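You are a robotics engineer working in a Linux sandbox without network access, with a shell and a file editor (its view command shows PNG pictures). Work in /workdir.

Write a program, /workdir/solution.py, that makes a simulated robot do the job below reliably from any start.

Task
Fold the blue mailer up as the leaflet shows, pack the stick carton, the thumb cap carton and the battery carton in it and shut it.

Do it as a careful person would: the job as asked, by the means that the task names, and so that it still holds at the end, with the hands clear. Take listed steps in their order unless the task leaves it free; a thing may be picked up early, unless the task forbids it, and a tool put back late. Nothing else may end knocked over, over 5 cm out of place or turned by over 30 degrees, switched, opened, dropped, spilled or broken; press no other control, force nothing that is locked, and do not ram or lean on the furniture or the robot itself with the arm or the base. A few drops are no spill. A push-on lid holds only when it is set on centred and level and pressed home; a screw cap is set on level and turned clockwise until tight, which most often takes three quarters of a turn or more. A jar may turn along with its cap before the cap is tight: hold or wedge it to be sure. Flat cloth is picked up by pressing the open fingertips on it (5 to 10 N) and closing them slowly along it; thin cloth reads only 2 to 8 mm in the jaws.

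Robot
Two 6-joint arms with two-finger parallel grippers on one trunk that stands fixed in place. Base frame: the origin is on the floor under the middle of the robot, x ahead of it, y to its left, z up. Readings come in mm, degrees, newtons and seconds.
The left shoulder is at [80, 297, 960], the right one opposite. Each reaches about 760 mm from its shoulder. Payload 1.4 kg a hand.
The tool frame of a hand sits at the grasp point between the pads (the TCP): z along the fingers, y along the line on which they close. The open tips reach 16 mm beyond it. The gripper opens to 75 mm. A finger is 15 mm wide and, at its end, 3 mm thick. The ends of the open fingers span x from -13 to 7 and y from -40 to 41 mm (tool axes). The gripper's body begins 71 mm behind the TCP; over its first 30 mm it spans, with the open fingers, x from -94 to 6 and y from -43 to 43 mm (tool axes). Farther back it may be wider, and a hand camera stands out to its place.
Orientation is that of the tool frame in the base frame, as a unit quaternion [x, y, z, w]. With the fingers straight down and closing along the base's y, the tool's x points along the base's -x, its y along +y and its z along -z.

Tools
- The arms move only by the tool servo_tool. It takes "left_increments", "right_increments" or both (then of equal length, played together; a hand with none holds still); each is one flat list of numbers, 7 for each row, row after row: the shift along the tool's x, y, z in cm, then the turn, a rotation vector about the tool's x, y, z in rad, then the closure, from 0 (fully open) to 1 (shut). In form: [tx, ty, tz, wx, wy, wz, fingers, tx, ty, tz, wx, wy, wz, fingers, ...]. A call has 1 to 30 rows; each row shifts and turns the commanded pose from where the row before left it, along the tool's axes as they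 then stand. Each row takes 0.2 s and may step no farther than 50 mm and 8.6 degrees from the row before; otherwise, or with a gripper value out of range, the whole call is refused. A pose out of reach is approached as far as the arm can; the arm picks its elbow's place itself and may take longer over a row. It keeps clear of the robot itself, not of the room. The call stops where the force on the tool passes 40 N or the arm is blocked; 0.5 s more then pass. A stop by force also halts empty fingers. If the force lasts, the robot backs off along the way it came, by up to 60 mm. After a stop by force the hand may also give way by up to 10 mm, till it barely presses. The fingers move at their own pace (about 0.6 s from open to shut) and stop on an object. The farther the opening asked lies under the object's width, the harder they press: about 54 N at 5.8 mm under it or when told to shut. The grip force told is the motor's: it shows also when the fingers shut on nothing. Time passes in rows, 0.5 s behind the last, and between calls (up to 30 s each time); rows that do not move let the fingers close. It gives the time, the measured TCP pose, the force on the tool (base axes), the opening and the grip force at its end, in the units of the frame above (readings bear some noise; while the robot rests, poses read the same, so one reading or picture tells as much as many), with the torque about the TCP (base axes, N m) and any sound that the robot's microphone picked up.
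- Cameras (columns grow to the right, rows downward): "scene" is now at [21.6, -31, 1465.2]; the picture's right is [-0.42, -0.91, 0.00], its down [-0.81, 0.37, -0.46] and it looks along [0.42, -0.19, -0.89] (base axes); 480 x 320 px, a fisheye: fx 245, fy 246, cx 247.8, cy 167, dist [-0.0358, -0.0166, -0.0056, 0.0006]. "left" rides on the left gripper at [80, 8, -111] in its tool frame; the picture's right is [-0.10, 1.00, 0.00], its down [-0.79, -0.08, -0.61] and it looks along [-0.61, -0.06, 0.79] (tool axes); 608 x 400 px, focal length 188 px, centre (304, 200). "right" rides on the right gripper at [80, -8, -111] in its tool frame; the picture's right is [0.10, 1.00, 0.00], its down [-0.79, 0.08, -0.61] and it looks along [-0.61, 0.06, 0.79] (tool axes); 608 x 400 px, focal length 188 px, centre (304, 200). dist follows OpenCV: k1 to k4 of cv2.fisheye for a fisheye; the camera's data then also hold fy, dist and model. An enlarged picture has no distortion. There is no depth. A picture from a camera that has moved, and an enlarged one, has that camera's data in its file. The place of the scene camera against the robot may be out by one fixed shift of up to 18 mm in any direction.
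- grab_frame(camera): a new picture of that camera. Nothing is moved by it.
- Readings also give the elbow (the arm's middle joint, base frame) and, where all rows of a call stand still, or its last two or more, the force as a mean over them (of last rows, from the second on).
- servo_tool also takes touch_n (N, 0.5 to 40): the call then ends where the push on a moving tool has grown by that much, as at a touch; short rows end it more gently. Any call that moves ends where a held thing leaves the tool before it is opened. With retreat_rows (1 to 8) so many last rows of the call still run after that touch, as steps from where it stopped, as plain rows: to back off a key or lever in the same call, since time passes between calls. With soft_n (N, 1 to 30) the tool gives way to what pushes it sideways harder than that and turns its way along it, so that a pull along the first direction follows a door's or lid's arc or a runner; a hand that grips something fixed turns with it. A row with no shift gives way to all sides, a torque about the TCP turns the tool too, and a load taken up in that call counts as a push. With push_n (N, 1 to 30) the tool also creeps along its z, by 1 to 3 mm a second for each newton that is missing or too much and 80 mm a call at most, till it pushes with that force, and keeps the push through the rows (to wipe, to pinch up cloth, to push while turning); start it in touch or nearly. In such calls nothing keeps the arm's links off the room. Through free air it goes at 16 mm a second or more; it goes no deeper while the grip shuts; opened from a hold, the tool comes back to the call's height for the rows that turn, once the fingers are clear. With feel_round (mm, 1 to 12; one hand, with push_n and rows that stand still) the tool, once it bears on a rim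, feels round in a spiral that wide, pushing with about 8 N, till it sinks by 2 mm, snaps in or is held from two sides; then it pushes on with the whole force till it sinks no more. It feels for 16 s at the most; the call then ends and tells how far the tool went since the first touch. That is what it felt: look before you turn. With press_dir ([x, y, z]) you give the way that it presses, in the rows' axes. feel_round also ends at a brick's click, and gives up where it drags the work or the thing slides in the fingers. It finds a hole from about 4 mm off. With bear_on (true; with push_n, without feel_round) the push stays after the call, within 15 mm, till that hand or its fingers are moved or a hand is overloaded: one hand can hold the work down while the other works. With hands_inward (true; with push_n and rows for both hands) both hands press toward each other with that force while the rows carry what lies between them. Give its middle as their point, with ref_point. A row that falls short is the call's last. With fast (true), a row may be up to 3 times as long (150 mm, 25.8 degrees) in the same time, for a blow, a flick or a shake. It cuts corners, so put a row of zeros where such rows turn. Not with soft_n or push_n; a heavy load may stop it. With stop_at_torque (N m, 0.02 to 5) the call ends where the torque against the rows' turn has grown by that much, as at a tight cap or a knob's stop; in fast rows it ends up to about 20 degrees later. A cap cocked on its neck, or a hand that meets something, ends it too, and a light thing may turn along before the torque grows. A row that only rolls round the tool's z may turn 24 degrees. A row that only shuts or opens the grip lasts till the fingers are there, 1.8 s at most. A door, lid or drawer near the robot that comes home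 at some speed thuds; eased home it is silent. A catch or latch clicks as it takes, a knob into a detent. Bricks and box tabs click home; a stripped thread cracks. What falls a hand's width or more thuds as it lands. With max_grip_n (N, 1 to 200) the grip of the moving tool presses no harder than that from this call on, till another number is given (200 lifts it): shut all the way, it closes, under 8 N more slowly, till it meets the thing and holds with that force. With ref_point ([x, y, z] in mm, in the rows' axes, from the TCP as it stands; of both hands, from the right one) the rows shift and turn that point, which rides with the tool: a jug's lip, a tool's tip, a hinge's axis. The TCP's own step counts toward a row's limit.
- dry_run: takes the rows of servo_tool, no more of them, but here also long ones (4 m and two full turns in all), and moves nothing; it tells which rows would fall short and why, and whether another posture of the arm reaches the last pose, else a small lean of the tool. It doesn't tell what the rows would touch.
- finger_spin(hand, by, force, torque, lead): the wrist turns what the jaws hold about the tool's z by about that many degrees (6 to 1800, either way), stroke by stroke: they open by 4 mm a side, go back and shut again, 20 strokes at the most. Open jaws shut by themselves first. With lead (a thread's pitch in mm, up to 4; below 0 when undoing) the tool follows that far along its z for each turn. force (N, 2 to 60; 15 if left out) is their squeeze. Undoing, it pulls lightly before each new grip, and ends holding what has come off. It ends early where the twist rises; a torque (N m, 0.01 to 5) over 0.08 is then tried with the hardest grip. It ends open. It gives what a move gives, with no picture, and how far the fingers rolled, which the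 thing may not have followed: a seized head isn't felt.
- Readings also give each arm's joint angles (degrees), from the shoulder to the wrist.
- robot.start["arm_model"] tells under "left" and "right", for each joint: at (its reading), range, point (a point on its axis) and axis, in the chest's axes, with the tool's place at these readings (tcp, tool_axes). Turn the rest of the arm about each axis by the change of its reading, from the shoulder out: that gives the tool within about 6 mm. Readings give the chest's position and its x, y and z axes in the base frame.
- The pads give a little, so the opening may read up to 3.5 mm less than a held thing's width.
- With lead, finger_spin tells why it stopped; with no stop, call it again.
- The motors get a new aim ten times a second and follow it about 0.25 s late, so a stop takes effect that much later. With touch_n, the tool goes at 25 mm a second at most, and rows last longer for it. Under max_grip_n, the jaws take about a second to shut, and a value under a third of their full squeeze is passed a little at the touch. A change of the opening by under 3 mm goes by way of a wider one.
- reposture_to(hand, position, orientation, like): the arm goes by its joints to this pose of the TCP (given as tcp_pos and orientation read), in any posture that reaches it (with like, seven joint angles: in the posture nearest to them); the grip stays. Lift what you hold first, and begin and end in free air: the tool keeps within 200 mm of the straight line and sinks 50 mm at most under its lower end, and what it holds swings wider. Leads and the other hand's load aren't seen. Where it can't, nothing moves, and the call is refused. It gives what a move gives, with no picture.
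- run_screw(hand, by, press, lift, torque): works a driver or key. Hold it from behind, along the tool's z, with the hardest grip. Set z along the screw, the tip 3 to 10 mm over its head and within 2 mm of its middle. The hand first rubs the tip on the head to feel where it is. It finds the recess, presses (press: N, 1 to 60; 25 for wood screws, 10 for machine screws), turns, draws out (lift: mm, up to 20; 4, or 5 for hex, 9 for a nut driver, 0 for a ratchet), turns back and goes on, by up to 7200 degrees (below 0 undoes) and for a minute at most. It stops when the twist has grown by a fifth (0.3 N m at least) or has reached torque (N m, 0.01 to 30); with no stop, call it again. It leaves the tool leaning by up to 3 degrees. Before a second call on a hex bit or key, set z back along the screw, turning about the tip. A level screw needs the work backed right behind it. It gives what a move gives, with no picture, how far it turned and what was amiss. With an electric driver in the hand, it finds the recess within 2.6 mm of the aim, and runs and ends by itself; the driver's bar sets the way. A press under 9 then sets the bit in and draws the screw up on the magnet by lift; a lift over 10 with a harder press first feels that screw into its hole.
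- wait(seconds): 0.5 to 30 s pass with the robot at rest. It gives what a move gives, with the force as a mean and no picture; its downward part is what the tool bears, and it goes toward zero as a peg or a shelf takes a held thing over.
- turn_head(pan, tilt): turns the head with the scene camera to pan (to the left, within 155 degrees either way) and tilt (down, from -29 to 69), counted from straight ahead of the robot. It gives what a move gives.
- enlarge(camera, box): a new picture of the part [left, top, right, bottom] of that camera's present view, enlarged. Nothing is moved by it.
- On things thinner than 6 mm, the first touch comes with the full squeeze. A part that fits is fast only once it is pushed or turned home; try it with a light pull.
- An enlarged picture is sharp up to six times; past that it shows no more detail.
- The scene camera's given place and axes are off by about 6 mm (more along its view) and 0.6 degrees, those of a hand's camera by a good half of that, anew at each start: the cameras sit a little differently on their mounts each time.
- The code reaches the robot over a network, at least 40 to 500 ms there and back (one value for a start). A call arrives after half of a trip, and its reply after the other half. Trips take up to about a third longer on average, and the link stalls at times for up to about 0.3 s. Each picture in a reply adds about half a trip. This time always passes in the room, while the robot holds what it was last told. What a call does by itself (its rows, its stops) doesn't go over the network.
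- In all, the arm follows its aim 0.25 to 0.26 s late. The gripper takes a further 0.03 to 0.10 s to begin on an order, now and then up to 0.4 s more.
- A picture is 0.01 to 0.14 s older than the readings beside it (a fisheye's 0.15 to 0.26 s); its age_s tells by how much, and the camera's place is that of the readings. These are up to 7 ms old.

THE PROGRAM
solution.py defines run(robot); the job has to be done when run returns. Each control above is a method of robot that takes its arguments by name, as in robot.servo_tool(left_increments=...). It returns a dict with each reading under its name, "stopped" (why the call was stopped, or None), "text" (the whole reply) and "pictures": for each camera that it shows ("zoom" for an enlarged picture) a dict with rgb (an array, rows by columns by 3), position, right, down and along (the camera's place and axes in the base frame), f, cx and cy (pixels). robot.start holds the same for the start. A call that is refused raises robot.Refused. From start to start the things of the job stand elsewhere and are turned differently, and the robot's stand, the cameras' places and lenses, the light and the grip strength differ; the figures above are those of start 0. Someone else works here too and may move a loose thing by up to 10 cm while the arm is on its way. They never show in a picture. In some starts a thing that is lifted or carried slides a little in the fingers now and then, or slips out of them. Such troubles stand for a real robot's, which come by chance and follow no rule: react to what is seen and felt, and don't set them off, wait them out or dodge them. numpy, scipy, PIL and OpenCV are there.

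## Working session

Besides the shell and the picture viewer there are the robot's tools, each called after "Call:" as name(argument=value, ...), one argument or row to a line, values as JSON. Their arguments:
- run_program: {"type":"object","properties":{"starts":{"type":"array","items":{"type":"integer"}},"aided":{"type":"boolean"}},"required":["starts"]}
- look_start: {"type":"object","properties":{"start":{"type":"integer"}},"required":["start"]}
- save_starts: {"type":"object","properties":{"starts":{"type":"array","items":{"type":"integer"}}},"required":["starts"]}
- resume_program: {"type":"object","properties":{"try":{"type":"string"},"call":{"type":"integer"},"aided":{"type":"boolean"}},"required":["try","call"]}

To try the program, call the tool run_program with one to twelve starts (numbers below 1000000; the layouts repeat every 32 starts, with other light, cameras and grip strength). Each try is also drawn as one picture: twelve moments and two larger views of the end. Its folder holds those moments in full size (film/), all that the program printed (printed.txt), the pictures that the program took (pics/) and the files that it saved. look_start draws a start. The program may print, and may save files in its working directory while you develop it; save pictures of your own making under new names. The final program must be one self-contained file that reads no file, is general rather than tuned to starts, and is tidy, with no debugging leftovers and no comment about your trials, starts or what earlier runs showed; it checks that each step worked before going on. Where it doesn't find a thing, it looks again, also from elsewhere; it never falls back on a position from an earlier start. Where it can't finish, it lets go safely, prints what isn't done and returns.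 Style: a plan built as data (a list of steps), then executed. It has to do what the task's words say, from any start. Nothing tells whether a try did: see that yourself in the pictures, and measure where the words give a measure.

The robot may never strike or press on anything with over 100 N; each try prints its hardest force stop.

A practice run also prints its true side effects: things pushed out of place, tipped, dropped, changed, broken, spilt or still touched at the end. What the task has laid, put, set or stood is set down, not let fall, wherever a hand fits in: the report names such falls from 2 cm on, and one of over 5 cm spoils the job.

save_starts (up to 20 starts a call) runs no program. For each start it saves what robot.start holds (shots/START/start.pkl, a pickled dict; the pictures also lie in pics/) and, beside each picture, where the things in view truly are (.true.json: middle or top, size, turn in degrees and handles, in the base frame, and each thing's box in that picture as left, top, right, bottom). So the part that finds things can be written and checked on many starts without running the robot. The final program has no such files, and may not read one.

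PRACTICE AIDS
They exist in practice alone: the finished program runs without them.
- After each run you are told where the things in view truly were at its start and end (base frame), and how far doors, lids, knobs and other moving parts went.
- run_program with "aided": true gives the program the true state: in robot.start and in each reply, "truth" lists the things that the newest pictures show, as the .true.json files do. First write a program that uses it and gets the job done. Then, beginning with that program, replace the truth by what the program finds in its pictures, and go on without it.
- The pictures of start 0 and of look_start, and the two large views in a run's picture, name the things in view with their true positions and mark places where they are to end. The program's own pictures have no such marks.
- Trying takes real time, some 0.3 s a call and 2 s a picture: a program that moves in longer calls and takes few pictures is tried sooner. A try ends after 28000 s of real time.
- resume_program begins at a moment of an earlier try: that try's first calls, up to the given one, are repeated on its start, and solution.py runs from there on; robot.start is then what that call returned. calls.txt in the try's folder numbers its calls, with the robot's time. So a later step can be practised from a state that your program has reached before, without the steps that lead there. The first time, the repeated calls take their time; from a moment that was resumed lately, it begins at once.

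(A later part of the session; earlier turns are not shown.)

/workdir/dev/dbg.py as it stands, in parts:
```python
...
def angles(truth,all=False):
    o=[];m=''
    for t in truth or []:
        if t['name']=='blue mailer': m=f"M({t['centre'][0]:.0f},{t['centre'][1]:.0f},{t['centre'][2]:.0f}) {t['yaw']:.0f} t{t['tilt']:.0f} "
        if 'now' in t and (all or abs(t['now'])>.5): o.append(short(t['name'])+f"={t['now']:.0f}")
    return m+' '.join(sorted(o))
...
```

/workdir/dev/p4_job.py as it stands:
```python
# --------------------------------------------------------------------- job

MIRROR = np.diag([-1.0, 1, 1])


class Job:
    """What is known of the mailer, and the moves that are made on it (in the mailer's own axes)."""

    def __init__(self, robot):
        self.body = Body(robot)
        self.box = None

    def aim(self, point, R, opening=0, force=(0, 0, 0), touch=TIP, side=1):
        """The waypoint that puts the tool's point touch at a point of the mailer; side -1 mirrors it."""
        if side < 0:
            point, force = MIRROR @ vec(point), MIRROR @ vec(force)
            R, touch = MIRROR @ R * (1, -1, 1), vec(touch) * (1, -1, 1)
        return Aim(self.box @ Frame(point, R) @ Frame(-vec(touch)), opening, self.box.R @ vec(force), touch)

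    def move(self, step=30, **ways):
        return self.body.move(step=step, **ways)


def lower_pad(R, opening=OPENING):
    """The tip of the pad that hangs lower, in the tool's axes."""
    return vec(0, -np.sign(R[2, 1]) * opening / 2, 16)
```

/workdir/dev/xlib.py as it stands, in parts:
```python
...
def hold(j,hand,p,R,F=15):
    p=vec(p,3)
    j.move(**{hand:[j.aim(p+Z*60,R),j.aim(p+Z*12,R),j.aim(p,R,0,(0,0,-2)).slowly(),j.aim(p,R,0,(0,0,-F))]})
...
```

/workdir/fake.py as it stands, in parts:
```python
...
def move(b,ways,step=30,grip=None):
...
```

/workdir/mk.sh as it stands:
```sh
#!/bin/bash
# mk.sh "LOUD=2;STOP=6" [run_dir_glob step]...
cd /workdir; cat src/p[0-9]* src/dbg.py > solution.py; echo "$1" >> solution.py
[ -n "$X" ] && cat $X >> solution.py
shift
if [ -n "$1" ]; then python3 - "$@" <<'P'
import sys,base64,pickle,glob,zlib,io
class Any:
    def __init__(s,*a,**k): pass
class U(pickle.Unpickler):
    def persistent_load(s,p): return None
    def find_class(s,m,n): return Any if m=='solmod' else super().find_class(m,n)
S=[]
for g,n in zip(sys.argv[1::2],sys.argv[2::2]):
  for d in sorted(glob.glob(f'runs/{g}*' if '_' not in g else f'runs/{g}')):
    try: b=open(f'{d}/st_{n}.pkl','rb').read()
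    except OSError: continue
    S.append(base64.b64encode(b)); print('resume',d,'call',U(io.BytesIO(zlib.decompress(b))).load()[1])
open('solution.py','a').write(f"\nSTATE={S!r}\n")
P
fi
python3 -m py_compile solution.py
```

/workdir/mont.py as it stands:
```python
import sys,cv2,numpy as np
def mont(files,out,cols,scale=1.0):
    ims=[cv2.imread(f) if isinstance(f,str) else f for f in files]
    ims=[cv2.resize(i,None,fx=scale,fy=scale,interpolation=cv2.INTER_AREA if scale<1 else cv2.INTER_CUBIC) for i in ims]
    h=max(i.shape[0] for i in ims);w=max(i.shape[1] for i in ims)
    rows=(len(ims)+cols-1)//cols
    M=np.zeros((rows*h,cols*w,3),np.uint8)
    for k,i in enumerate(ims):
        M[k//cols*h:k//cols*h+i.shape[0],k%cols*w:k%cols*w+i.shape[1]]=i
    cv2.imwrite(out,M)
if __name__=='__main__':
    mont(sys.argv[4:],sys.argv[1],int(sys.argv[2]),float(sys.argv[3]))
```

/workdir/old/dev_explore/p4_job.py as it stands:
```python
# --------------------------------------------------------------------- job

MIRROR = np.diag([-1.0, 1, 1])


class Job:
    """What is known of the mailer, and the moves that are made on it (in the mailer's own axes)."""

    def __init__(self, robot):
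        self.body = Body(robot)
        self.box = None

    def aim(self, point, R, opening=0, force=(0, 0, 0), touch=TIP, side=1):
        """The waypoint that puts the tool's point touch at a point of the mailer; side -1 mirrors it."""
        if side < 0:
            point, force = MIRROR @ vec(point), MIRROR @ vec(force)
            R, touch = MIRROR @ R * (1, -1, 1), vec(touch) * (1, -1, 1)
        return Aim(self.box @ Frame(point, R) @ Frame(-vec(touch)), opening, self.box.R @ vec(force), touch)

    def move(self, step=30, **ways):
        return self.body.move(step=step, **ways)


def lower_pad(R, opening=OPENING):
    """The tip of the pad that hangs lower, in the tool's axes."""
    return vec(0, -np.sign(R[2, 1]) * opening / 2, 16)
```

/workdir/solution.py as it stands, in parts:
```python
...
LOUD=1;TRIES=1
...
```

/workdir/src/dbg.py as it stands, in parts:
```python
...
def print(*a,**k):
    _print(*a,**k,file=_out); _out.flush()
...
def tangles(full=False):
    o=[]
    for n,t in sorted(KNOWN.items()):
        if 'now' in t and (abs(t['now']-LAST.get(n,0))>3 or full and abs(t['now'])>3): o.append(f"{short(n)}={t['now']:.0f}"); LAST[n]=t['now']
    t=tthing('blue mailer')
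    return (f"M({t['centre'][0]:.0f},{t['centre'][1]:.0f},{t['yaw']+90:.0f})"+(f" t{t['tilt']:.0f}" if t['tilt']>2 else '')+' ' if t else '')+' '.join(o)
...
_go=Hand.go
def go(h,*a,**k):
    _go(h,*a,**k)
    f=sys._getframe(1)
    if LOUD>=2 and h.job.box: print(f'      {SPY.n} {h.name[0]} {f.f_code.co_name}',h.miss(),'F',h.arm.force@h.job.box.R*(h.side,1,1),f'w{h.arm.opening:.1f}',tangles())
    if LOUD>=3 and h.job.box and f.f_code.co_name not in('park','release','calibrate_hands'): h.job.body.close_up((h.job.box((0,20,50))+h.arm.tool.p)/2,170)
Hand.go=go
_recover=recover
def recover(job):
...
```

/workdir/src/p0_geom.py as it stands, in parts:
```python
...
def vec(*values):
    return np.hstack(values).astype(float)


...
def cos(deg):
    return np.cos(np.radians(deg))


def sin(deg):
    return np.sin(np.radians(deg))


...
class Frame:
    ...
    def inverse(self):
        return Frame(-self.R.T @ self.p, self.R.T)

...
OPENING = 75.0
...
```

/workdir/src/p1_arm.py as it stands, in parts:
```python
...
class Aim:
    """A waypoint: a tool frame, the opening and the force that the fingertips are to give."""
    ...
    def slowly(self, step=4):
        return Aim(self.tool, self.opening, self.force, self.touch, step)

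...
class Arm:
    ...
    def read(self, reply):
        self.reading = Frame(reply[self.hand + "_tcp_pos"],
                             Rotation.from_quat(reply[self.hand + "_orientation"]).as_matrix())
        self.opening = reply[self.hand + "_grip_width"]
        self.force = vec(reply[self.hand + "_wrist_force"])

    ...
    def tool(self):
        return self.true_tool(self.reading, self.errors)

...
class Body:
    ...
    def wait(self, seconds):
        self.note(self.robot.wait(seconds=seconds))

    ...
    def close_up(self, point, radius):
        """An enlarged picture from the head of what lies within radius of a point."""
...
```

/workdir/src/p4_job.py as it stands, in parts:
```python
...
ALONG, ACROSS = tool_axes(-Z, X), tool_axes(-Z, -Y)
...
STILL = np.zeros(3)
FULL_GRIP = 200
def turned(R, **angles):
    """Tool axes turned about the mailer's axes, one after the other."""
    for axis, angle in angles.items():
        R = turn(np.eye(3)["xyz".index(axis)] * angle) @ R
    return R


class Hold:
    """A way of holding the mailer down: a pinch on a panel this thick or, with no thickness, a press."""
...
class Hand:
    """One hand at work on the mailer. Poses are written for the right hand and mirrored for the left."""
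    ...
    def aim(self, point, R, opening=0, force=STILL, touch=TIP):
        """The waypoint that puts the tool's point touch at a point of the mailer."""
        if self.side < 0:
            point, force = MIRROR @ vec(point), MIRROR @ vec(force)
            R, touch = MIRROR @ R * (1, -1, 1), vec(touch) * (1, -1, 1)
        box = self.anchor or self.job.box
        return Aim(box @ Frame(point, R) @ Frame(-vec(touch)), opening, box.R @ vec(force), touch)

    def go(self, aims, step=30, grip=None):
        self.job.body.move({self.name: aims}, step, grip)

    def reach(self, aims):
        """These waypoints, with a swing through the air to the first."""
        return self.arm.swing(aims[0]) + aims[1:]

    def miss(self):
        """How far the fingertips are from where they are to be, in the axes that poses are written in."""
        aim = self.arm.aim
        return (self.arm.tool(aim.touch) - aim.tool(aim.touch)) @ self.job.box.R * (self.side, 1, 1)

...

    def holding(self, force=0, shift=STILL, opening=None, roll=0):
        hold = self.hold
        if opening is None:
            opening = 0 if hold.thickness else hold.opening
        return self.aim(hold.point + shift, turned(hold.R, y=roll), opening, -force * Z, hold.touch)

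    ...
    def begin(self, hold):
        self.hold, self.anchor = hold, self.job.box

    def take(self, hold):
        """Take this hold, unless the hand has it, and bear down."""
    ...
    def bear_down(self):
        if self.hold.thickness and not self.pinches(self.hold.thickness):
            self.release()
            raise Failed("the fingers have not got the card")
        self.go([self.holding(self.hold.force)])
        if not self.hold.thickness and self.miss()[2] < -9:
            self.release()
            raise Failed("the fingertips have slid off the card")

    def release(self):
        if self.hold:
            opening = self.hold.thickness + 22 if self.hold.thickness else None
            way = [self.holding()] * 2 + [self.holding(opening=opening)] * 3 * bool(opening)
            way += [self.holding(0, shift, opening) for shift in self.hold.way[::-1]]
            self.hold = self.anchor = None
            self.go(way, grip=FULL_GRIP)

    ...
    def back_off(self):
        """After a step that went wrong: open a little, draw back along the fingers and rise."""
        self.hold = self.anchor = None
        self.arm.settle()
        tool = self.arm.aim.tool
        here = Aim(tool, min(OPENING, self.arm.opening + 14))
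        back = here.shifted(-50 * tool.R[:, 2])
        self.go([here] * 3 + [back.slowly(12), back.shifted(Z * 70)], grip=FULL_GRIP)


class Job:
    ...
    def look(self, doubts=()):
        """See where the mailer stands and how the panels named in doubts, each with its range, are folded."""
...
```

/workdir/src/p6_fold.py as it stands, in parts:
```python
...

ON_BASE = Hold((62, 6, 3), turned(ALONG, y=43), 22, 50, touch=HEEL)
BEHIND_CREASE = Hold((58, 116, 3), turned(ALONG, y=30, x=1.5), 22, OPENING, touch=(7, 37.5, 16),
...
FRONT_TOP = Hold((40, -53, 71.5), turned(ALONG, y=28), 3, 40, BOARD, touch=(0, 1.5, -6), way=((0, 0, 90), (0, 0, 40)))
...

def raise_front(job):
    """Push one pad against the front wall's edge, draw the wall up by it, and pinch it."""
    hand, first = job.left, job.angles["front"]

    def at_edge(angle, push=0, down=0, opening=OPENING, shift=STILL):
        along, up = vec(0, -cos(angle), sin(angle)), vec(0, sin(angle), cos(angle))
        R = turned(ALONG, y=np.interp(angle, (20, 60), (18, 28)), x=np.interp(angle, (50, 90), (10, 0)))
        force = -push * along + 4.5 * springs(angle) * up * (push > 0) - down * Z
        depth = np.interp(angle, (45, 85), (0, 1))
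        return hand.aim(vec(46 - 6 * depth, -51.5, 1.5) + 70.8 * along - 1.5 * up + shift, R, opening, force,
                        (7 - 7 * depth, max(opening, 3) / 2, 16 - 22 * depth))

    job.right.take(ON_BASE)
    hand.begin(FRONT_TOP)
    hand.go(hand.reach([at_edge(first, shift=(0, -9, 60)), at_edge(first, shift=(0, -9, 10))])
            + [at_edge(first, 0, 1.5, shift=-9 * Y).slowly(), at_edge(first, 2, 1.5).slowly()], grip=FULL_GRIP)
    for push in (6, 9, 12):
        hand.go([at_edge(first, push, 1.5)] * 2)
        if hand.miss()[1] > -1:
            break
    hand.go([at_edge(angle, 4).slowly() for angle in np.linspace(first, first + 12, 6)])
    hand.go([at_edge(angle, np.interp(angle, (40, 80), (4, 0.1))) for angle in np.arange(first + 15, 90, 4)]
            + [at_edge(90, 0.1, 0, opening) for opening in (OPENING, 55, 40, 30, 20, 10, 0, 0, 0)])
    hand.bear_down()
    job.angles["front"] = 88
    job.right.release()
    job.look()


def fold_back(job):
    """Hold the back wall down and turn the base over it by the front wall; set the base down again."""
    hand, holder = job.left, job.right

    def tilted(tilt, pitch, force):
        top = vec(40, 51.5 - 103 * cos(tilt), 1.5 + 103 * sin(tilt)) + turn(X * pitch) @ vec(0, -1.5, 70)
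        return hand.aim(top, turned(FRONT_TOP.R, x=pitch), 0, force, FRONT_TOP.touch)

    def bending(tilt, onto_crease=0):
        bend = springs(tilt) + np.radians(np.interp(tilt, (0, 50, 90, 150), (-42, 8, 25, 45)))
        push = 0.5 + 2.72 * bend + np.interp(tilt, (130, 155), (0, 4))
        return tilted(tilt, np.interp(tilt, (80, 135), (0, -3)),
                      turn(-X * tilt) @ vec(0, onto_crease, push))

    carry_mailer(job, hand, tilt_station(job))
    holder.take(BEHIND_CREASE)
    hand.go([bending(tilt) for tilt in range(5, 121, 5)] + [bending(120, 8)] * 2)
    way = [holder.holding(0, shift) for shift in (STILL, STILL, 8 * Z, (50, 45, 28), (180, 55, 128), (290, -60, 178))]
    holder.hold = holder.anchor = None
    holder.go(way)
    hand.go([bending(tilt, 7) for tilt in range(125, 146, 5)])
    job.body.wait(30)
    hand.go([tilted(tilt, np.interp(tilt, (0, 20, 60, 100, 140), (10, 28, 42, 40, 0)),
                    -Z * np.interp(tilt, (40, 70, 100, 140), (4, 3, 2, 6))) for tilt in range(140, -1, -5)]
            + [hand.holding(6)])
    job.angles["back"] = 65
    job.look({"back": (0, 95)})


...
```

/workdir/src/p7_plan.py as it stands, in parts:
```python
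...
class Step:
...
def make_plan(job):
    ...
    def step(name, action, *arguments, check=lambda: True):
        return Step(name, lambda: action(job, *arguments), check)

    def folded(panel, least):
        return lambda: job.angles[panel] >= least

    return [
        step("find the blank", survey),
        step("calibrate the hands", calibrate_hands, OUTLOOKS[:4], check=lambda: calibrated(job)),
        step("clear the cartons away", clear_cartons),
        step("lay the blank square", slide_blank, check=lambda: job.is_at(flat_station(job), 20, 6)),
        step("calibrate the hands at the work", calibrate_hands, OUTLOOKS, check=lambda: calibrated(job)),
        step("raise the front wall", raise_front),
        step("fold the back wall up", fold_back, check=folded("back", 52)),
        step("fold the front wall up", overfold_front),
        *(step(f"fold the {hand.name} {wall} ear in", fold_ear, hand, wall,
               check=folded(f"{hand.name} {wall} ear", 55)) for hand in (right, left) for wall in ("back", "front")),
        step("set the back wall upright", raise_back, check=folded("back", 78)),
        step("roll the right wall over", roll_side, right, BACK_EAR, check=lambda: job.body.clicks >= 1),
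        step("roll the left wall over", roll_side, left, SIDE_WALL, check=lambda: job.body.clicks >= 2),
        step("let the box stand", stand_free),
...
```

```bash
cd /workdir && python3 - <<'P'
s=open('src/p6_fold.py').read()
a=s.index('def raise_front'); b=s.index('def fold_back')
s=s[:a]+'''def at_front_edge(hand, angle, depth, tilt, push=0, down=0, opening=OPENING, shift=STILL):
    """One pad at the front wall's edge, its tip this deep below it, pushing toward the crease."""
    along, up = vec(0, -cos(angle), sin(angle)), vec(0, sin(angle), cos(angle))
    R = turned(ALONG, y=np.interp(angle, (20, 60), (20, 28)), x=tilt)
    force = -push * along + np.interp(angle, (0, 12, 40, 90), (0, 2, 3, 3.5)) * up * (push > 0) - down * Z
    return hand.aim(vec(40, -51.5, 1.5) + 70.8 * along - 1.5 * up + shift, R, opening, force,
                    (7 - 7 * depth / 22, max(opening, 3) / 2, 16 - depth))


def lift_front(job):
    """Set a fingertip on the table, push it against the front wall's edge and draw the edge up a little."""
    hand, holder = job.left, job.right

    def lifting(angle, push=0, down=0, shift=STILL):
        return at_front_edge(hand, angle, 0, 4 - angle / 2, push, down, shift=shift)

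    holder.take(ON_BASE)
    hand.go(hand.reach([lifting(0, shift=(0, -7, 60)), lifting(0, shift=(0, -7, 10))])
            + [lifting(0, shift=(0, -7, -1)).slowly(), lifting(0, 0, 1.5, -7 * Y), lifting(0, 0, 1).slowly(2)],
            grip=FULL_GRIP)
    job.body.move({hand.name: [lifting(0, push, 1) for push in (4, 7, 10, 11, 11)]
                   + [lifting(angle, 11).slowly(8) for angle in (0, 1, *range(2, 33, 2))],
                   holder.name: [holder.holding(ON_BASE.force, brace=brace) for brace in (0, 0, 2, 4, 6)]})
    job.body.move({hand.name: [lifting(28, 11), lifting(22, 8), lifting(16, 4), lifting(14),
                               lifting(14, shift=-12 * Y).slowly(), lifting(14, shift=(0, -12, 40))],
                   holder.name: [holder.holding(ON_BASE.force, brace=brace) for brace in (6, 4, 2, 0)]})
    job.angles["front"] = 10
    job.look({"front": (0, 30)})


def raise_front(job):
    """Get a pad below the lifted edge of the front wall, push the wall upright, and pinch it."""
    hand, first = job.left, job.angles["front"]

    def raising(angle, push=0, opening=OPENING, shift=STILL):
        depth = np.interp(angle, (45, 85), (min(20, 72 * sin(first) - 1), 22))
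        return at_front_edge(hand, angle, depth, np.interp(angle, (30, 90), (16, 0)), push, 0, opening, shift)

    job.right.take(ON_BASE)
    hand.begin(FRONT_TOP)
    hand.go(hand.reach([raising(first, shift=(0, -12, 40)), raising(first, shift=(0, -12, 10))])
            + [raising(first, shift=-12 * Y).slowly(), raising(first).slowly(), raising(first, 4), raising(first, 7)]
            + [raising(angle, np.interp(angle, (30, 50, 80), (7, 4, 0.1))) for angle in np.arange(first + 3, 90, 3)]
            + [raising(90, 0.1, opening) for opening in (OPENING, 55, 40, 30, 20, 10, 0, 0, 0)], grip=FULL_GRIP)
    hand.bear_down()
    job.angles["front"] = 88
    job.right.release()
    job.look()


'''+s[b:]
s=s.replace("Hold((62, 6, 3), turned(ALONG, y=43), 22, 50","Hold((62, 10, 3), turned(ALONG, y=43), 26, 64")
open('src/p6_fold.py','w').write(s)
s=open('src/p4_job.py').read()
s=s.replace("opening=None, roll=0):","opening=None, roll=0, brace=0):").replace("opening, -force * Z, hold.touch)","opening, (0, -brace, -force), hold.touch)")
open('src/p4_job.py','w').write(s)
s=open('src/p7_plan.py').read()
s=s.replace('''        step("raise the front wall", raise_front),''','''        step("lift the front wall's edge", lift_front, check=folded("front", 6)),
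        step("raise the front wall", raise_front),''')
open('src/p7_plan.py','w').write(s)
P
python3 fake.py 11 21 18 -a 5:6 2>&1 | tail -20;  ./mk.sh "LOUD=2;TRIES=1" 079_start11 5 079_start21 5
```

```text
11 5 lift the front wall's edge 126 arms=7 [8, 8]<lambda>
11 6 raise the front wall 61 arms=15 [8, 8]release
11 c:o(502, -300) c:w(496, -228) |
21 5 lift the front wall's edge 126 arms=7 [8, 8]<lambda>
21 6 raise the front wall 61 arms=15 [8, 8]release
21 c:w(494, -174) c:g(560, -174) c:o(614, -102) |
18 FAILED clear the cartons away there is no room for the cartons
18 5 lift the front wall's edge 123 arms=7 [8, 8]<lambda>
18 6 raise the front wall 62 arms=15 [8, 8]raise_front
18 c:o(586, -94) |
resume runs/079_start11 call 98
resume runs/079_start21 call 93
```

Call:
resume_program(
  try="079_start21",
  call=93,
  aided=true,
)

```text
start 21: the program ran to its end; ended at 217 s after 6 calls; force stops 0; side effects: none; picture: runs/089_start21/film.png
truly, at the start (base frame, mm): blue mailer middle [283.0, 149.0, 741.0], turned -88.0 degrees; stick carton middle [270.0, -143.0, 748.0], turned 121.0 degrees; blue mailer inside top [287.0, 150.0, 743.0], turned -88.0 degrees; thumb cap carton middle [556.0, -120.0, 748.0], turned 6.0 degrees; battery carton middle [453.0, -123.0, 748.0], turned 61.0 degrees; blue mailer back wall middle [370.0, 153.0, 741.0], turned to -0.0 degrees (shut 90.0, open 0.0); blue mailer front wall middle [196.0, 146.0, 741.0], turned to -0.0 degrees (shut 90.0, open 0.0); blue mailer left outer wall middle [277.0, 273.0, 741.0], turned to -0.0 degrees (shut 90.0, open 0.0); blue mailer left back ear middle [364.0, 261.0, 741.0], turned to 0.0 degrees (shut 90.0, open 0.0); blue mailer right outer wall middle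 [288.0, 25.0, 741.0], turned to -0.0 degrees (shut 90.0, open 0.0); blue mailer right back ear middle [373.0, 45.0, 741.0], turned to 0.0 degrees (shut 90.0, open 0.0); blue mailer left front ear middle [193.0, 253.0, 741.0], turned to -0.0 degrees (shut 90.0, open 0.0); blue mailer right front ear middle [202.0, 38.0, 741.0], turned to -0.0 degrees (shut 90.0, open 0.0); blue mailer left wall top middle [276.0, 312.0, 741.0], turned to -0.0 degrees (shut 90.0, open 0.0); blue mailer lid middle [455.0, 157.0, 741.0], turned to -0.0 degrees (shut 90.0, open 0.0); blue mailer right wall top middle [290.0, -13.0, 741.0], turned to -0.0 degrees (shut 90.0, open 0.0)
truly, at the end (base frame, mm): blue mailer middle [366.0, 57.0, 741.0], turned -89.0 degrees; stick carton middle [616.0, -144.0, 748.0], turned 0.0 degrees; blue mailer inside top [370.0, 57.0, 743.0], turned -89.0 degrees; thumb cap carton middle [556.0, -120.0, 748.0], turned 6.0 degrees; battery carton middle [618.0, -74.0, 748.0], turned 0.0 degrees; yellow lead middle [302.0, 524.0, 743.0]; yellow plug middle [373.0, 501.0, 746.0], turned -90.0 degrees; yellow plug middle [373.0, 547.0, 746.0], turned -90.0 degrees; blue mailer left inner wall middle [364.0, 258.0, 742.0], turned to 0.0 degrees (shut 90.0, open 0.0); blue mailer right inner wall middle [368.0, -143.0, 742.0], turned to 0.0 degrees (shut 90.0, open 0.0); black plug middle [370.0, 595.0, 746.0], turned -90.0 degrees; black lead middle [301.0, 618.0, 743.0]; blue mailer left wall top middle [364.0, 220.0, 742.0], turned to 0.1 degrees (shut 90.0, open 0.0); black plug middle [370.0, 641.0, 746.0], turned -90.0 degrees; blue mailer right wall top middle [367.0, -105.0, 742.0], turned to 0.3 degrees (shut 90.0, open 0.0); blue mailer left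 outer wall middle [365.0, 181.0, 741.0], turned to -0.0 degrees (shut 90.0, open 0.0)
truly, parts that move: blue mailer back wall turns from 90 (shut) to 0 (open) degrees: -0 at the start, -0 to -0 on the way, 0 at the end; blue mailer front wall turns from 90 (shut) to 0 (open) degrees: -0 at the start, -0 to 0.1 on the way, 0.1 at the end; blue mailer left outer wall turns from 90 (shut) to 0 (open) degrees: -0 at the start, -0 to -0 on the way, -0 at the end; blue mailer left back ear turns from 90 (shut) to 0 (open) degrees: 0 at the start, 0 to 0.1 on the way, 0.1 at the end; blue mailer right outer wall turns from 90 (shut) to 0 (open) degrees: -0 at the start, -0 to -0 on the way, 0 at the end; blue mailer right back ear turns from 90 (shut) to 0 (open) degrees: 0 at the start, 0 to 0.1 on the way, 0.1 at the end; blue mailer left front ear turns from 90 (shut) to 0 (open) degrees: -0 at the start, -0 to 0.1 on the way, 0.1 at the end; blue mailer right front ear turns from 90 (shut) to 0 (open) degrees: -0 at the start, -0 to -0 on the way, 0 at the end
5 lift the front wall's edge the fingertips have slid off the card
```

```bash
cd /workdir; for d in runs/089*; do echo $d; cat $d/log.txt; done
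```

```text
runs/089_start21
      94 r take [ 3. -3. -1.] F [ 2. -4.  8.] w63.4 M(365,57,0) 
      95 r bear_down [  9.  -9. -11.] F [ 4. -3. 30.] w63.4 M(365,57,1) 
      96 r release [ 1. -1. -0.] F [ 0.  1. -1.] w63.7 M(366,57,1) 
  ! failed 96 the fingertips have slid off the card ['lift_front:1275', 'take:850', 'bear_down:859'] M(366,57,1) 
      97 r back_off [-2.  0.  9.] F [-1. -0. -1.] w74.6 M(366,57,1) 
      98 r park [-2.  2.  5.] F [ 1.  2. -0.] w0.0 M(366,57,1) 
   >> 99 left hand out of reach, approached as far as the arm can: row 9 (row 9: joint 4 at its end (1 is at the shoulder); short
5 lift the front wall's edge c99 26s the fingertips have slid off the card M(366,57,1) 
```

```bash
cd /workdir && python3 - <<'P'
s=open('src/p6_fold.py').read()
s=s.replace("turned(ALONG, y=43), 26, 64","turned(ALONG, y=43), 23, 60")
open('src/p6_fold.py','w').write(s)
s=open('src/p4_job.py').read()
s=s.replace("self.miss()[2] < -9","self.miss()[2] < -20")
s=s.replace("""        here = Aim(tool, min""","""        if tool.p[2] > self.job.table.height + 200:
            return
        here = Aim(tool, min""")
open('src/p4_job.py','w').write(s)
P
./mk.sh "LOUD=2;TRIES=1" 079_start11 5 079_start21 5
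```

```text
resume runs/079_start11 call 98
resume runs/079_start21 call 93
```

Call:
resume_program(
  try="079_start21",
  call=93,
  aided=true,
)

```text
start 21: the program ran to its end; ended at 360 s after 47 calls; force stops 0; side effects: spares box front is still touched; spares box left front ear is still touched; picture: runs/090_start21/film.png
truly, at the start (base frame, mm): blue mailer middle [283.0, 149.0, 741.0], turned -88.0 degrees; stick carton middle [270.0, -143.0, 748.0], turned 121.0 degrees; blue mailer inside top [287.0, 150.0, 743.0], turned -88.0 degrees; thumb cap carton middle [556.0, -120.0, 748.0], turned 6.0 degrees; battery carton middle [453.0, -123.0, 748.0], turned 61.0 degrees; blue mailer back wall middle [370.0, 153.0, 741.0], turned to -0.0 degrees (shut 90.0, open 0.0); blue mailer front wall middle [196.0, 146.0, 741.0], turned to -0.0 degrees (shut 90.0, open 0.0); blue mailer left outer wall middle [277.0, 273.0, 741.0], turned to -0.0 degrees (shut 90.0, open 0.0); blue mailer left back ear middle [364.0, 261.0, 741.0], turned to 0.0 degrees (shut 90.0, open 0.0); blue mailer right outer wall middle [288.0, 25.0, 741.0], turned to -0.0 degrees (shut 90.0, open 0.0); blue mailer right back ear middle [373.0, 45.0, 741.0], turned to 0.0 degrees (shut 90.0, open 0.0); blue mailer left front ear middle [193.0, 253.0, 741.0], turned to -0.0 degrees (shut 90.0, open 0.0); blue mailer right front ear middle [202.0, 38.0, 741.0], turned to -0.0 degrees (shut 90.0, open 0.0); blue mailer left wall top middle [276.0, 312.0, 741.0], turned to -0.0 degrees (shut 90.0, open 0.0); blue mailer lid middle [455.0, 157.0, 741.0], turned to -0.0 degrees (shut 90.0, open 0.0); blue mailer right wall top middle [290.0, -13.0, 741.0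], turned to -0.0 degrees (shut 90.0, open 0.0)
truly, at the end (base frame, mm): blue mailer middle [384.0, 10.0, 742.0], turned -91.0 degrees; stick carton middle [616.0, -144.0, 748.0], turned 0.0 degrees; blue mailer inside top [388.0, 10.0, 744.0], turned -91.0 degrees; thumb cap carton middle [556.0, -120.0, 748.0], turned 6.0 degrees; battery carton middle [618.0, -74.0, 748.0], turned 0.0 degrees; blue mailer left front ear middle [333.0, 119.0, 775.0], turned to -6.3 degrees (shut 90.0, open 0.0); blue mailer right lid wing middle [451.0, -94.0, 862.0], turned to 1.2 degrees (shut 90.0, open 0.0); blue mailer front wall middle [333.0, 11.0, 777.0], turned to 90.6 degrees (shut 90.0, open 0.0); blue mailer left outer wall middle [387.0, 134.0, 742.0], turned to 1.2 degrees (shut 90.0, open 0.0); blue mailer right back ear middle [433.0, -99.0, 778.0], turned to 13.3 degrees (shut 90.0, open 0.0); blue mailer left wall top middle [388.0, 172.0, 742.0], turned to 0.0 degrees (shut 90.0, open 0.0); blue mailer right wall top middle [380.0, -153.0, 742.0], turned to 1.1 degrees (shut 90.0, open 0.0); blue mailer left back ear middle [443.0, 116.0, 775.0], turned to -0.2 degrees (shut 90.0, open 0.0); blue mailer right inner wall middle [379.0, -191.0, 742.0], turned to 0.9 degrees (shut 90.0, open 0.0); blue mailer right outer wall middle [381.0, -114.0, 742.0], turned to -1.6 degrees (shut 90.0, open 0.0); blue mailer right front ear middle [319.0, -93.0, 777.0], turned to -28.6 degrees (shut 90.0, open 0.0)
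truly, parts that move: blue mailer back wall turns from 90 (shut) to 0 (open) degrees: -0 at the start, -0.1 to 140.1 on the way, 104.4 at the end; blue mailer front wall turns from 90 (shut) to 0 (open) degrees: -0 at the start, -55.7 to 157.1 on the way, 90.6 at the end; blue mailer left outer wall turns from 90 (shut) to 0 (open) degrees: -0 at the start, -2.8 to 2.1 on the way, 1.2 at the end; blue mailer left back ear turns from 90 (shut) to 0 (open) degrees: 0 at the start, -3.7 to 0.2 on the way, -0.2 at the end; blue mailer right outer wall turns from 90 (shut) to 0 (open) degrees: -0 at the start, -3.3 to 0.7 on the way, -1.6 at the end; blue mailer right back ear turns from 90 (shut) to 0 (open) degrees: 0 at the start, 0 to 20.1 on the way, 13.3 at the end; blue mailer left front ear turns from 90 (shut) to 0 (open) degrees: -0 at the start, -58.7 to 0.5 on the way, -6.3 at the end; blue mailer right front ear turns from 90 (shut) to 0 (open) degrees: -0 at the start, -58.7 to 0.1 on the way, -28.6 at the end
9 fold the right back ear in its check failed
```

```bash
cd /workdir; for d in runs/090*; do echo $d; cat $d/log.txt; done
```

```text
runs/090_start21
      94 r take [ 3. -3. -1.] F [ 2. -3.  9.] w59.5 M(365,57,0) 
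      95 r bear_down [ 8. -5. -8.] F [ 3. -3. 26.] w59.3 M(365,57,0) 
      96 l lift_front [ 0. -8.  0.] F [ 2. -3.  4.] w74.9 M(365,57,0) 
    look 99 e(1,-1,1) FW=10/7 mis975
5 lift the front wall's edge c99 40s  M(374,60,-4) FW=7
      100 r bear_down [ 2. -2. -6.] F [ 1.  2. 19.] w59.5 M(374,60,-4) 
      102 l raise_front [1. 3. 6.] F [ 3. -1.  4.] w2.6 M(376,59,-5) FW=90
      103 l bear_down [1. 2. 6.] F [ 3.  1. 11.] w2.6 M(376,59,-5) 
      104 r release [1. 2. 1.] F [ 1. -1. -1.] w59.8 M(376,59,-5) 
    look 105 e(-2,2,0)  mis1297
6 raise the front wall c105 89s  M(376,59,-5) 
      106 l carry_mailer [-1.  6.  6.] F [ 2. -0. 14.] w2.3 M(358,56,-1) 
    look 107 e(1,1,0)  mis0
      108 l carry_mailer [-3.  6.  6.] F [ 3. -3. 12.] w2.3 M(358,56,-1) 
    look 109 e(1,1,0)  mis0
      110 l carry_mailer [-4.  6.  6.] F [ 3. -1. 11.] w2.3 M(358,56,-1) 
    look 111 e(1,0,0)  mis0
      112 l bear_down [-3.  1.  7.] F [ 2. -4. 10.] w2.3 M(360,52,-1) 
      113 r take [ 3. -2. -1.] F [ 2. -5.  8.] w74.6 M(360,52,-1) 
      114 r bear_down [ 3. -4. -5.] F [ 0. -0. 24.] w74.6 M(360,52,-1) 
      115 l fold_back [ -1. -13.  13.] F [-0. -5. 14.] w2.6 M(427,52,-2) t107 BW=106 FW=-11
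      116 r fold_back [-1. -2. -1.] F [-0.  2. -0.] w74.6 M(444,51,-2) t127 BW=126 FW=-37
      117 l fold_back [-2.  1. 11.] F [ 1. -2. 13.] w2.3 M(454,51,-2) t143 BW=139 FW=-51 L=4
      120 l fold_back [-4.  4.  6.] F [ 0. -3. 12.] w2.3 M(366,50,-1) BW=68 FW=88 L=0
    look 121 e(-1,1,0) BW=69/68 mis2186
7 fold the back wall up c121 284s  M(366,50,-1) 
      122 l carry_mailer [-4. -2.  7.] F [ 0. -2. 10.] w2.3 M(386,43,-1) 
    look 123 e(-1,1,-0) BW=70/69 mis1205
      124 l bear_down [-5. -1.  6.] F [ 3. -3.  7.] w2.3 M(388,40,-2) 
      125 r take [ 3. -4.  0.] F [ 2. -5. 11.] w69.4 M(388,40,-2) 
      126 r bear_down [ 6. -6. -4.] F [ 2. -4. 26.] w69.2 M(388,40,-2) 
      127 l overfold_front [ 1. -2.  8.] F [ 2. -7. 20.] w30.9 M(388,40,-2) FW=143 LFE=-10 RFE=-10
      129 l overfold_front [2. 1. 1.] F [-1.  2.  0.] w2.6 M(389,40,-2) FW=89 LFE=-4 RFE=-29
      130 l bear_down [ 3.  0. -1.] F [-1.  2. 12.] w2.6 M(389,40,-2) 
      131 r release [ 0. -1.  0.] F [ 1. -1. -2.] w69.7 M(389,40,-2) 
      132 l carry_mailer [ 1. -2. -0.] F [1. 0. 8.] w2.6 M(386,11,0) 
    look 133 e(1,2,0) BW=70/69 RFE=-28/-29 LFE=-3/-4 mis2034
      134 l bear_down [ 3. -2. -2.] F [ 0. -2. 15.] w2.6 M(386,11,0) 
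8 fold the front wall up c134 398s  M(386,11,0) 
      135 l bear_down [ 3. -2. -2.] F [ 0. -2. 16.] w2.6 M(386,11,0) 
      137 r fold_ear [17. 30. 10.] F [6. 1. 3.] w0.0 M(386,11,0) t3 BW=104 FW=94 RBE=20 RLW=7
      139 r fold_ear [-2.  1. -2.] F [-1. -0. -1.] w0.0 M(384,10,-2) FW=91 RBE=13 RLW=1
    look 140 e(0,3,1) RBE=19/13 BW=82/104 mis1477
  ! check 140 M(384,10,-2) 
9 fold the right back ear in c140 479s its check failed M(384,10,-2) 
```

```bash
cd /workdir; grep -n "^def " dev/xlib.py | awk -F'[ :(]' '{printf "%s:%s ",$1,$3}'; echo; python3 - <<'P'
s=open('/workdir/dev/xlib.py').read()
import re
for n in ('ear','ears'):
    i=s.rfind(f'def {n}(')
    if i>=0: print(s[i:s.find('\ndef ',i+5)])
P
```

```text
1:best 6:padR 8:TT 14:hold 17:pinch 22:tstat 25:dry 30:span 46:curl 65:lift 87:park 88:elastic 89:press 92:hand_of 93:HS 94:unpress 95:trim 102:carry 109:HB 110:PF 118:close_in 125:drag 135:catch 140:tilt_base 152:back_wall 167:front_wall 182:ear 199:front_ear 207:G 208:grasp 210:ungrasp 212:roll 231:HB 233:catch 238:bforce 242:HW 243:tilt1 250:PT 254:tilt2 263:place 268:G 269:back_push 280:ear 294:roll 311:back_push 322:ear 336:recatch 340:W 341:roll 360:ear 374:HS 375:overfold 388:chain_aims 397:curl 404:E 407:roll 421:grasp 423:ungrasp 425:W 426:roll 433:lock 442:lock 450:hinge 451:lid_frame 452:WG 455:wings 464:WG 467:wings 476:HT 477:tuck_aim 482:tuck 495:WG 498:wings 505:letgo 511:LP 512:lid_down 521:HT 522:over_edge 526:TQ 530:tuck 544:HT 545:lid_down 556:tuck 570:HT 571:land 577:lid_down 589:TQ 593:tuck_frame 594:TK 597:tuck_fold 604:WV 610:wing 617:CV 622:shut 631:G2 632:grasp2 634:ungrasp2 636:WV 642:CV 647:CV 652:shut 663:HT 664:CV 
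def ear(j,s,e,top=155,wall=86):
    b=j.body; h=hand_of(s)
    def Q(a,F=0,gap=0):
        u=vec(cos(a),-e*sin(a),0); n=vec(sin(a),e*cos(a),0)
        if e>0: R=turn(Z*np.interp(a,(-30,60,150),(0,-8,-35)))@turn(Y*52)@tool_axes(-Z,-Y); d=np.interp(a,(0,90,150),(8,3,7))
        else: R=turn(Z*np.interp(a,(0,90,150),(-32,-15,8)))@turn(Y*45)@tool_axes(-Z,X); d=np.interp(a,(0,90,150),(6,6,8))
        W=turn(X*e*(wall-90))
        return j.aim(vec(85,51.5*e,1.5)+W@(vec(0,0,20)+35*u+(d+gap)*n),R,0,-F*W@n,TIP,s)
    a0=-5
    out=j.box.R@vec(50*s,0,35)
    j.move(**{h:b.swing(h,Q(a0,gap=14).shifted(out))+[Q(a0,gap=14).shifted(out),Q(a0,gap=14),Q(a0)]})
    A=list(range(a0+5,top+1,5))
    j.move(**{h:[Q(a,0.5+0.1*elastic(a-a0)/.035) for a in A]}); b.robot.wait(seconds=4); shot(j,(70*s,0,40),120); stat(j,f'to {top}',h)
    j.move(**{h:[Q(a,(a-90)/20) for a in range(top-5,89,-10)]+[Q(85,gap=15),Q(85,gap=15).shifted(out*(1,1,2))]}); shot(j); stat(j,'free',h)
```

```bash
cd /workdir && ls runs/090*/pics | tail -4; python3 mont.py m.png 2 1.2 $(ls runs/090*/pics/*.png | tail -2) runs/090*/film/11*
```

```text
166_zoom.json
166_zoom.png
174_zoom.json
174_zoom.png
```

View /workdir/m.png

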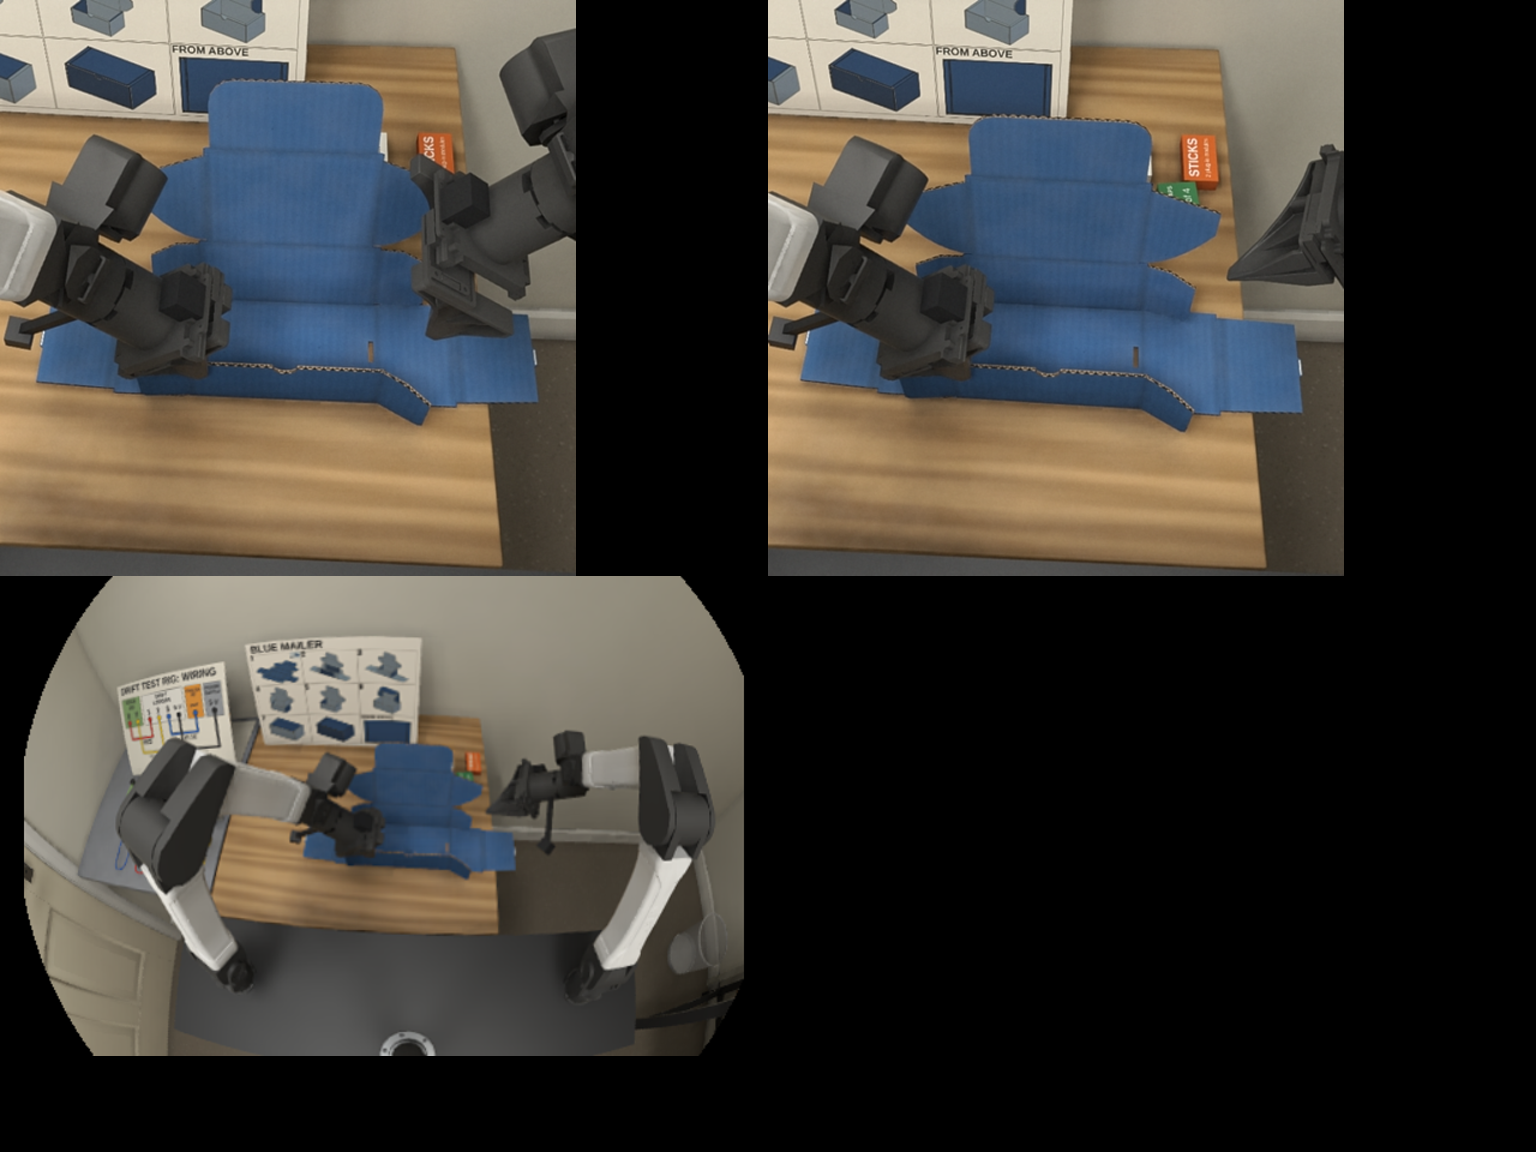

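```bash
cd /workdir && cat >> src/dbg.py <<'E'
SPLIT={}
_go2=Hand.go
def go(h,aims,*a,**k):
    f=sys._getframe(1).f_code.co_name; n=SPLIT.get(f)
    if not n: return _go3(h,f,aims,*a,**k)
    for i in range(0,len(aims),n): _go3(h,f,aims[i:i+n],*a,pic=True,**k)
def _go3(h,f,*a,pic=False,**k):
    _go(h,*a,**k)
    if pic or LOUD>=3 and h.job.box and f not in('park','release','calibrate_hands'): h.job.body.close_up((h.job.box((0,20,50))+h.arm.tool.p)/2,170); h.job.body.wait(0.5)
    if LOUD>=2 and h.job.box: print(f'      {SPY.n} {h.name[0]} {f}',h.job.box.inverse()(h.arm.aim.tool(h.arm.aim.touch))*(h.side,1,1) if pic else '',h.miss(),'F',h.arm.force@h.job.box.R*(h.side,1,1),f'w{h.arm.opening:.1f}',tangles())
Hand.go=go
E
python3 - <<'P'
s=open('/workdir/src/dbg.py').read()
a=s.index('def go(h,*a,**k):'); b=s.index('_recover=recover')
s=s[:a]+s[b:]
s=s.replace("_go2=Hand.go\n","")
open('/workdir/src/dbg.py','w').write(s)
P
./mk.sh "LOUD=2;TRIES=1;STOP=10;SPLIT={'fold_ear':4}" 090 9
```

```text
resume runs/090_start21 call 134
```

Call:
resume_program(
  try="090_start21",
  call=134,
  aided=true,
)

```text
start 21: the program ran to its end; ended at 383 s after 42 calls; force stops 0; side effects: spares box front is still touched; spares box left front ear is still touched; picture: runs/091_start21/film.png
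truly, at the start (base frame, mm): blue mailer middle [283.0, 149.0, 741.0], turned -88.0 degrees; stick carton middle [270.0, -143.0, 748.0], turned 121.0 degrees; blue mailer inside top [287.0, 150.0, 743.0], turned -88.0 degrees; thumb cap carton middle [556.0, -120.0, 748.0], turned 6.0 degrees; battery carton middle [453.0, -123.0, 748.0], turned 61.0 degrees; blue mailer back wall middle [370.0, 153.0, 741.0], turned to -0.0 degrees (shut 90.0, open 0.0); blue mailer front wall middle [196.0, 146.0, 741.0], turned to -0.0 degrees (shut 90.0, open 0.0); blue mailer left outer wall middle [277.0, 273.0, 741.0], turned to -0.0 degrees (shut 90.0, open 0.0); blue mailer left back ear middle [364.0, 261.0, 741.0], turned to 0.0 degrees (shut 90.0, open 0.0); blue mailer right outer wall middle [288.0, 25.0, 741.0], turned to -0.0 degrees (shut 90.0, open 0.0); blue mailer right back ear middle [373.0, 45.0, 741.0], turned to 0.0 degrees (shut 90.0, open 0.0); blue mailer left front ear middle [193.0, 253.0, 741.0], turned to -0.0 degrees (shut 90.0, open 0.0); blue mailer right front ear middle [202.0, 38.0, 741.0], turned to -0.0 degrees (shut 90.0, open 0.0); blue mailer left wall top middle [276.0, 312.0, 741.0], turned to -0.0 degrees (shut 90.0, open 0.0); blue mailer lid middle [455.0, 157.0, 741.0], turned to -0.0 degrees (shut 90.0, open 0.0); blue mailer right wall top middle [290.0, -13.0, 741.0], turned to -0.0 degrees (shut 90.0, open 0.0)
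truly, at the end (base frame, mm): blue mailer middle [385.0, 10.0, 742.0], turned -91.0 degrees; stick carton middle [616.0, -144.0, 748.0], turned 0.0 degrees; blue mailer inside top [389.0, 10.0, 744.0], turned -91.0 degrees; thumb cap carton middle [556.0, -120.0, 748.0], turned 6.0 degrees; battery carton middle [618.0, -74.0, 748.0], turned 0.0 degrees; blue mailer left front ear middle [333.0, 119.0, 775.0], turned to -6.1 degrees (shut 90.0, open 0.0); blue mailer right lid wing middle [452.0, -93.0, 862.0], turned to 1.2 degrees (shut 90.0, open 0.0); blue mailer front wall middle [334.0, 11.0, 778.0], turned to 90.7 degrees (shut 90.0, open 0.0); blue mailer left outer wall middle [387.0, 134.0, 742.0], turned to 1.3 degrees (shut 90.0, open 0.0); blue mailer right back ear middle [434.0, -98.0, 778.0], turned to 13.4 degrees (shut 90.0, open 0.0); blue mailer left wall top middle [388.0, 172.0, 742.0], turned to 0.0 degrees (shut 90.0, open 0.0); blue mailer right wall top middle [382.0, -153.0, 742.0], turned to 1.1 degrees (shut 90.0, open 0.0); blue mailer left back ear middle [443.0, 117.0, 775.0], turned to 0.0 degrees (shut 90.0, open 0.0); blue mailer right inner wall middle [381.0, -191.0, 742.0], turned to 0.8 degrees (shut 90.0, open 0.0); blue mailer right outer wall middle [382.0, -114.0, 742.0], turned to -2.1 degrees (shut 90.0, open 0.0); blue mailer right front ear middle [321.0, -94.0, 778.0], turned to -28.6 degrees (shut 90.0, open 0.0)
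truly, parts that move: blue mailer back wall turns from 90 (shut) to 0 (open) degrees: -0 at the start, -0.1 to 140.1 on the way, 108.3 at the end; blue mailer front wall turns from 90 (shut) to 0 (open) degrees: -0 at the start, -55.7 to 157.1 on the way, 90.7 at the end; blue mailer left outer wall turns from 90 (shut) to 0 (open) degrees: -0 at the start, -2.8 to 2.1 on the way, 1.3 at the end; blue mailer left back ear turns from 90 (shut) to 0 (open) degrees: 0 at the start, -3.7 to 0.2 on the way, 0 at the end; blue mailer right outer wall turns from 90 (shut) to 0 (open) degrees: -0 at the start, -3.3 to 0.7 on the way, -2.1 at the end; blue mailer right back ear turns from 90 (shut) to 0 (open) degrees: 0 at the start, 0 to 29.4 on the way, 13.4 at the end; blue mailer left front ear turns from 90 (shut) to 0 (open) degrees: -0 at the start, -58.7 to 0.5 on the way, -6.1 at the end; blue mailer right front ear turns from 90 (shut) to 0 (open) degrees: -0 at the start, -58.7 to 0.1 on the way, -28.6 at the end
9 fold the right back ear in its check failed
```

```bash
cd /workdir; for d in runs/091*; do echo $d; cat $d/log.txt; done; python3 mont.py m.png 4 0.8 $(ls runs/091*/pics/*.png | head -8)
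```

```text
runs/091_start21
      135 l bear_down  [ 3. -2. -2.] F [-1. -3. 15.] w2.6 M(386,11,0) FW=90 LFE=-4 RFE=-29
      138 r fold_ear [132.  26.  86.] [ 0. -1. -1.] F [-1. -2. -0.] w0.0 M(386,11,0) 
      141 r fold_ear [150.  57.  64.] [-1. -0. -0.] F [-0. -2. -0.] w0.0 M(386,11,0) 
      144 r fold_ear [118.  82.  12.] [-3.  0.  2.] F [0. 0. 1.] w0.0 M(386,11,0) BW=69
      147 r fold_ear [121.  60.  20.] [-2. -3. -1.] F [ 0.  2. -1.] w0.0 M(386,11,0) t3 RBE=8
      150 r fold_ear [118.  47.  24.] [-1.  2. -2.] F [ 1.  3. -1.] w0.0 M(386,10,0) t5 FW=95 RBE=12
      153 r fold_ear [111.  36.  28.] [-0.  4.  2.] F [ 1.  5. -2.] w0.0 M(385,10,-1) t7 RBE=26
      156 r fold_ear [101.  29.  31.] [-2. 11.  7.] F [ 1.  5. -1.] w0.0 M(385,10,-1) t7 
      159 r fold_ear [88. 25. 32.] [-1. 19.  9.] F [ 2.  3. -1.] w0.0 M(385,10,-1) t7 BW=100 RBE=15
      162 r fold_ear [77. 26. 32.] [ 1. 20. 11.] F [2. 4. 0.] w0.0 M(385,10,-1) t7 BW=104
      165 r fold_ear [67. 30. 31.] [ 5. 27. 13.] F [3. 2. 0.] w0.0 M(385,10,-1) t6 
      168 r fold_ear [58. 36. 28.] [12. 31. 12.] F [5. 2. 1.] w0.0 M(385,10,-1) FW=92 RLW=6
      172 r fold_ear [73. 27. 32.] [-3. 20. 13.] F [-1.  2.  1.] w0.0 M(384,9,-2) t3 BW=108 RLW=2 ROW=-3
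      175 r fold_ear [156.  27. 102.] [ 1. -1. -1.] F [ 1. -0. -1.] w0.0 M(385,10,-1) 
    look 176 e(-0,3,0) RBE=18/13 BW=82/108 mis1551
  ! check 176 M(385,10,-1) 
9 fold the right back ear in c176 148s its check failed M(385,10,-1) 
```

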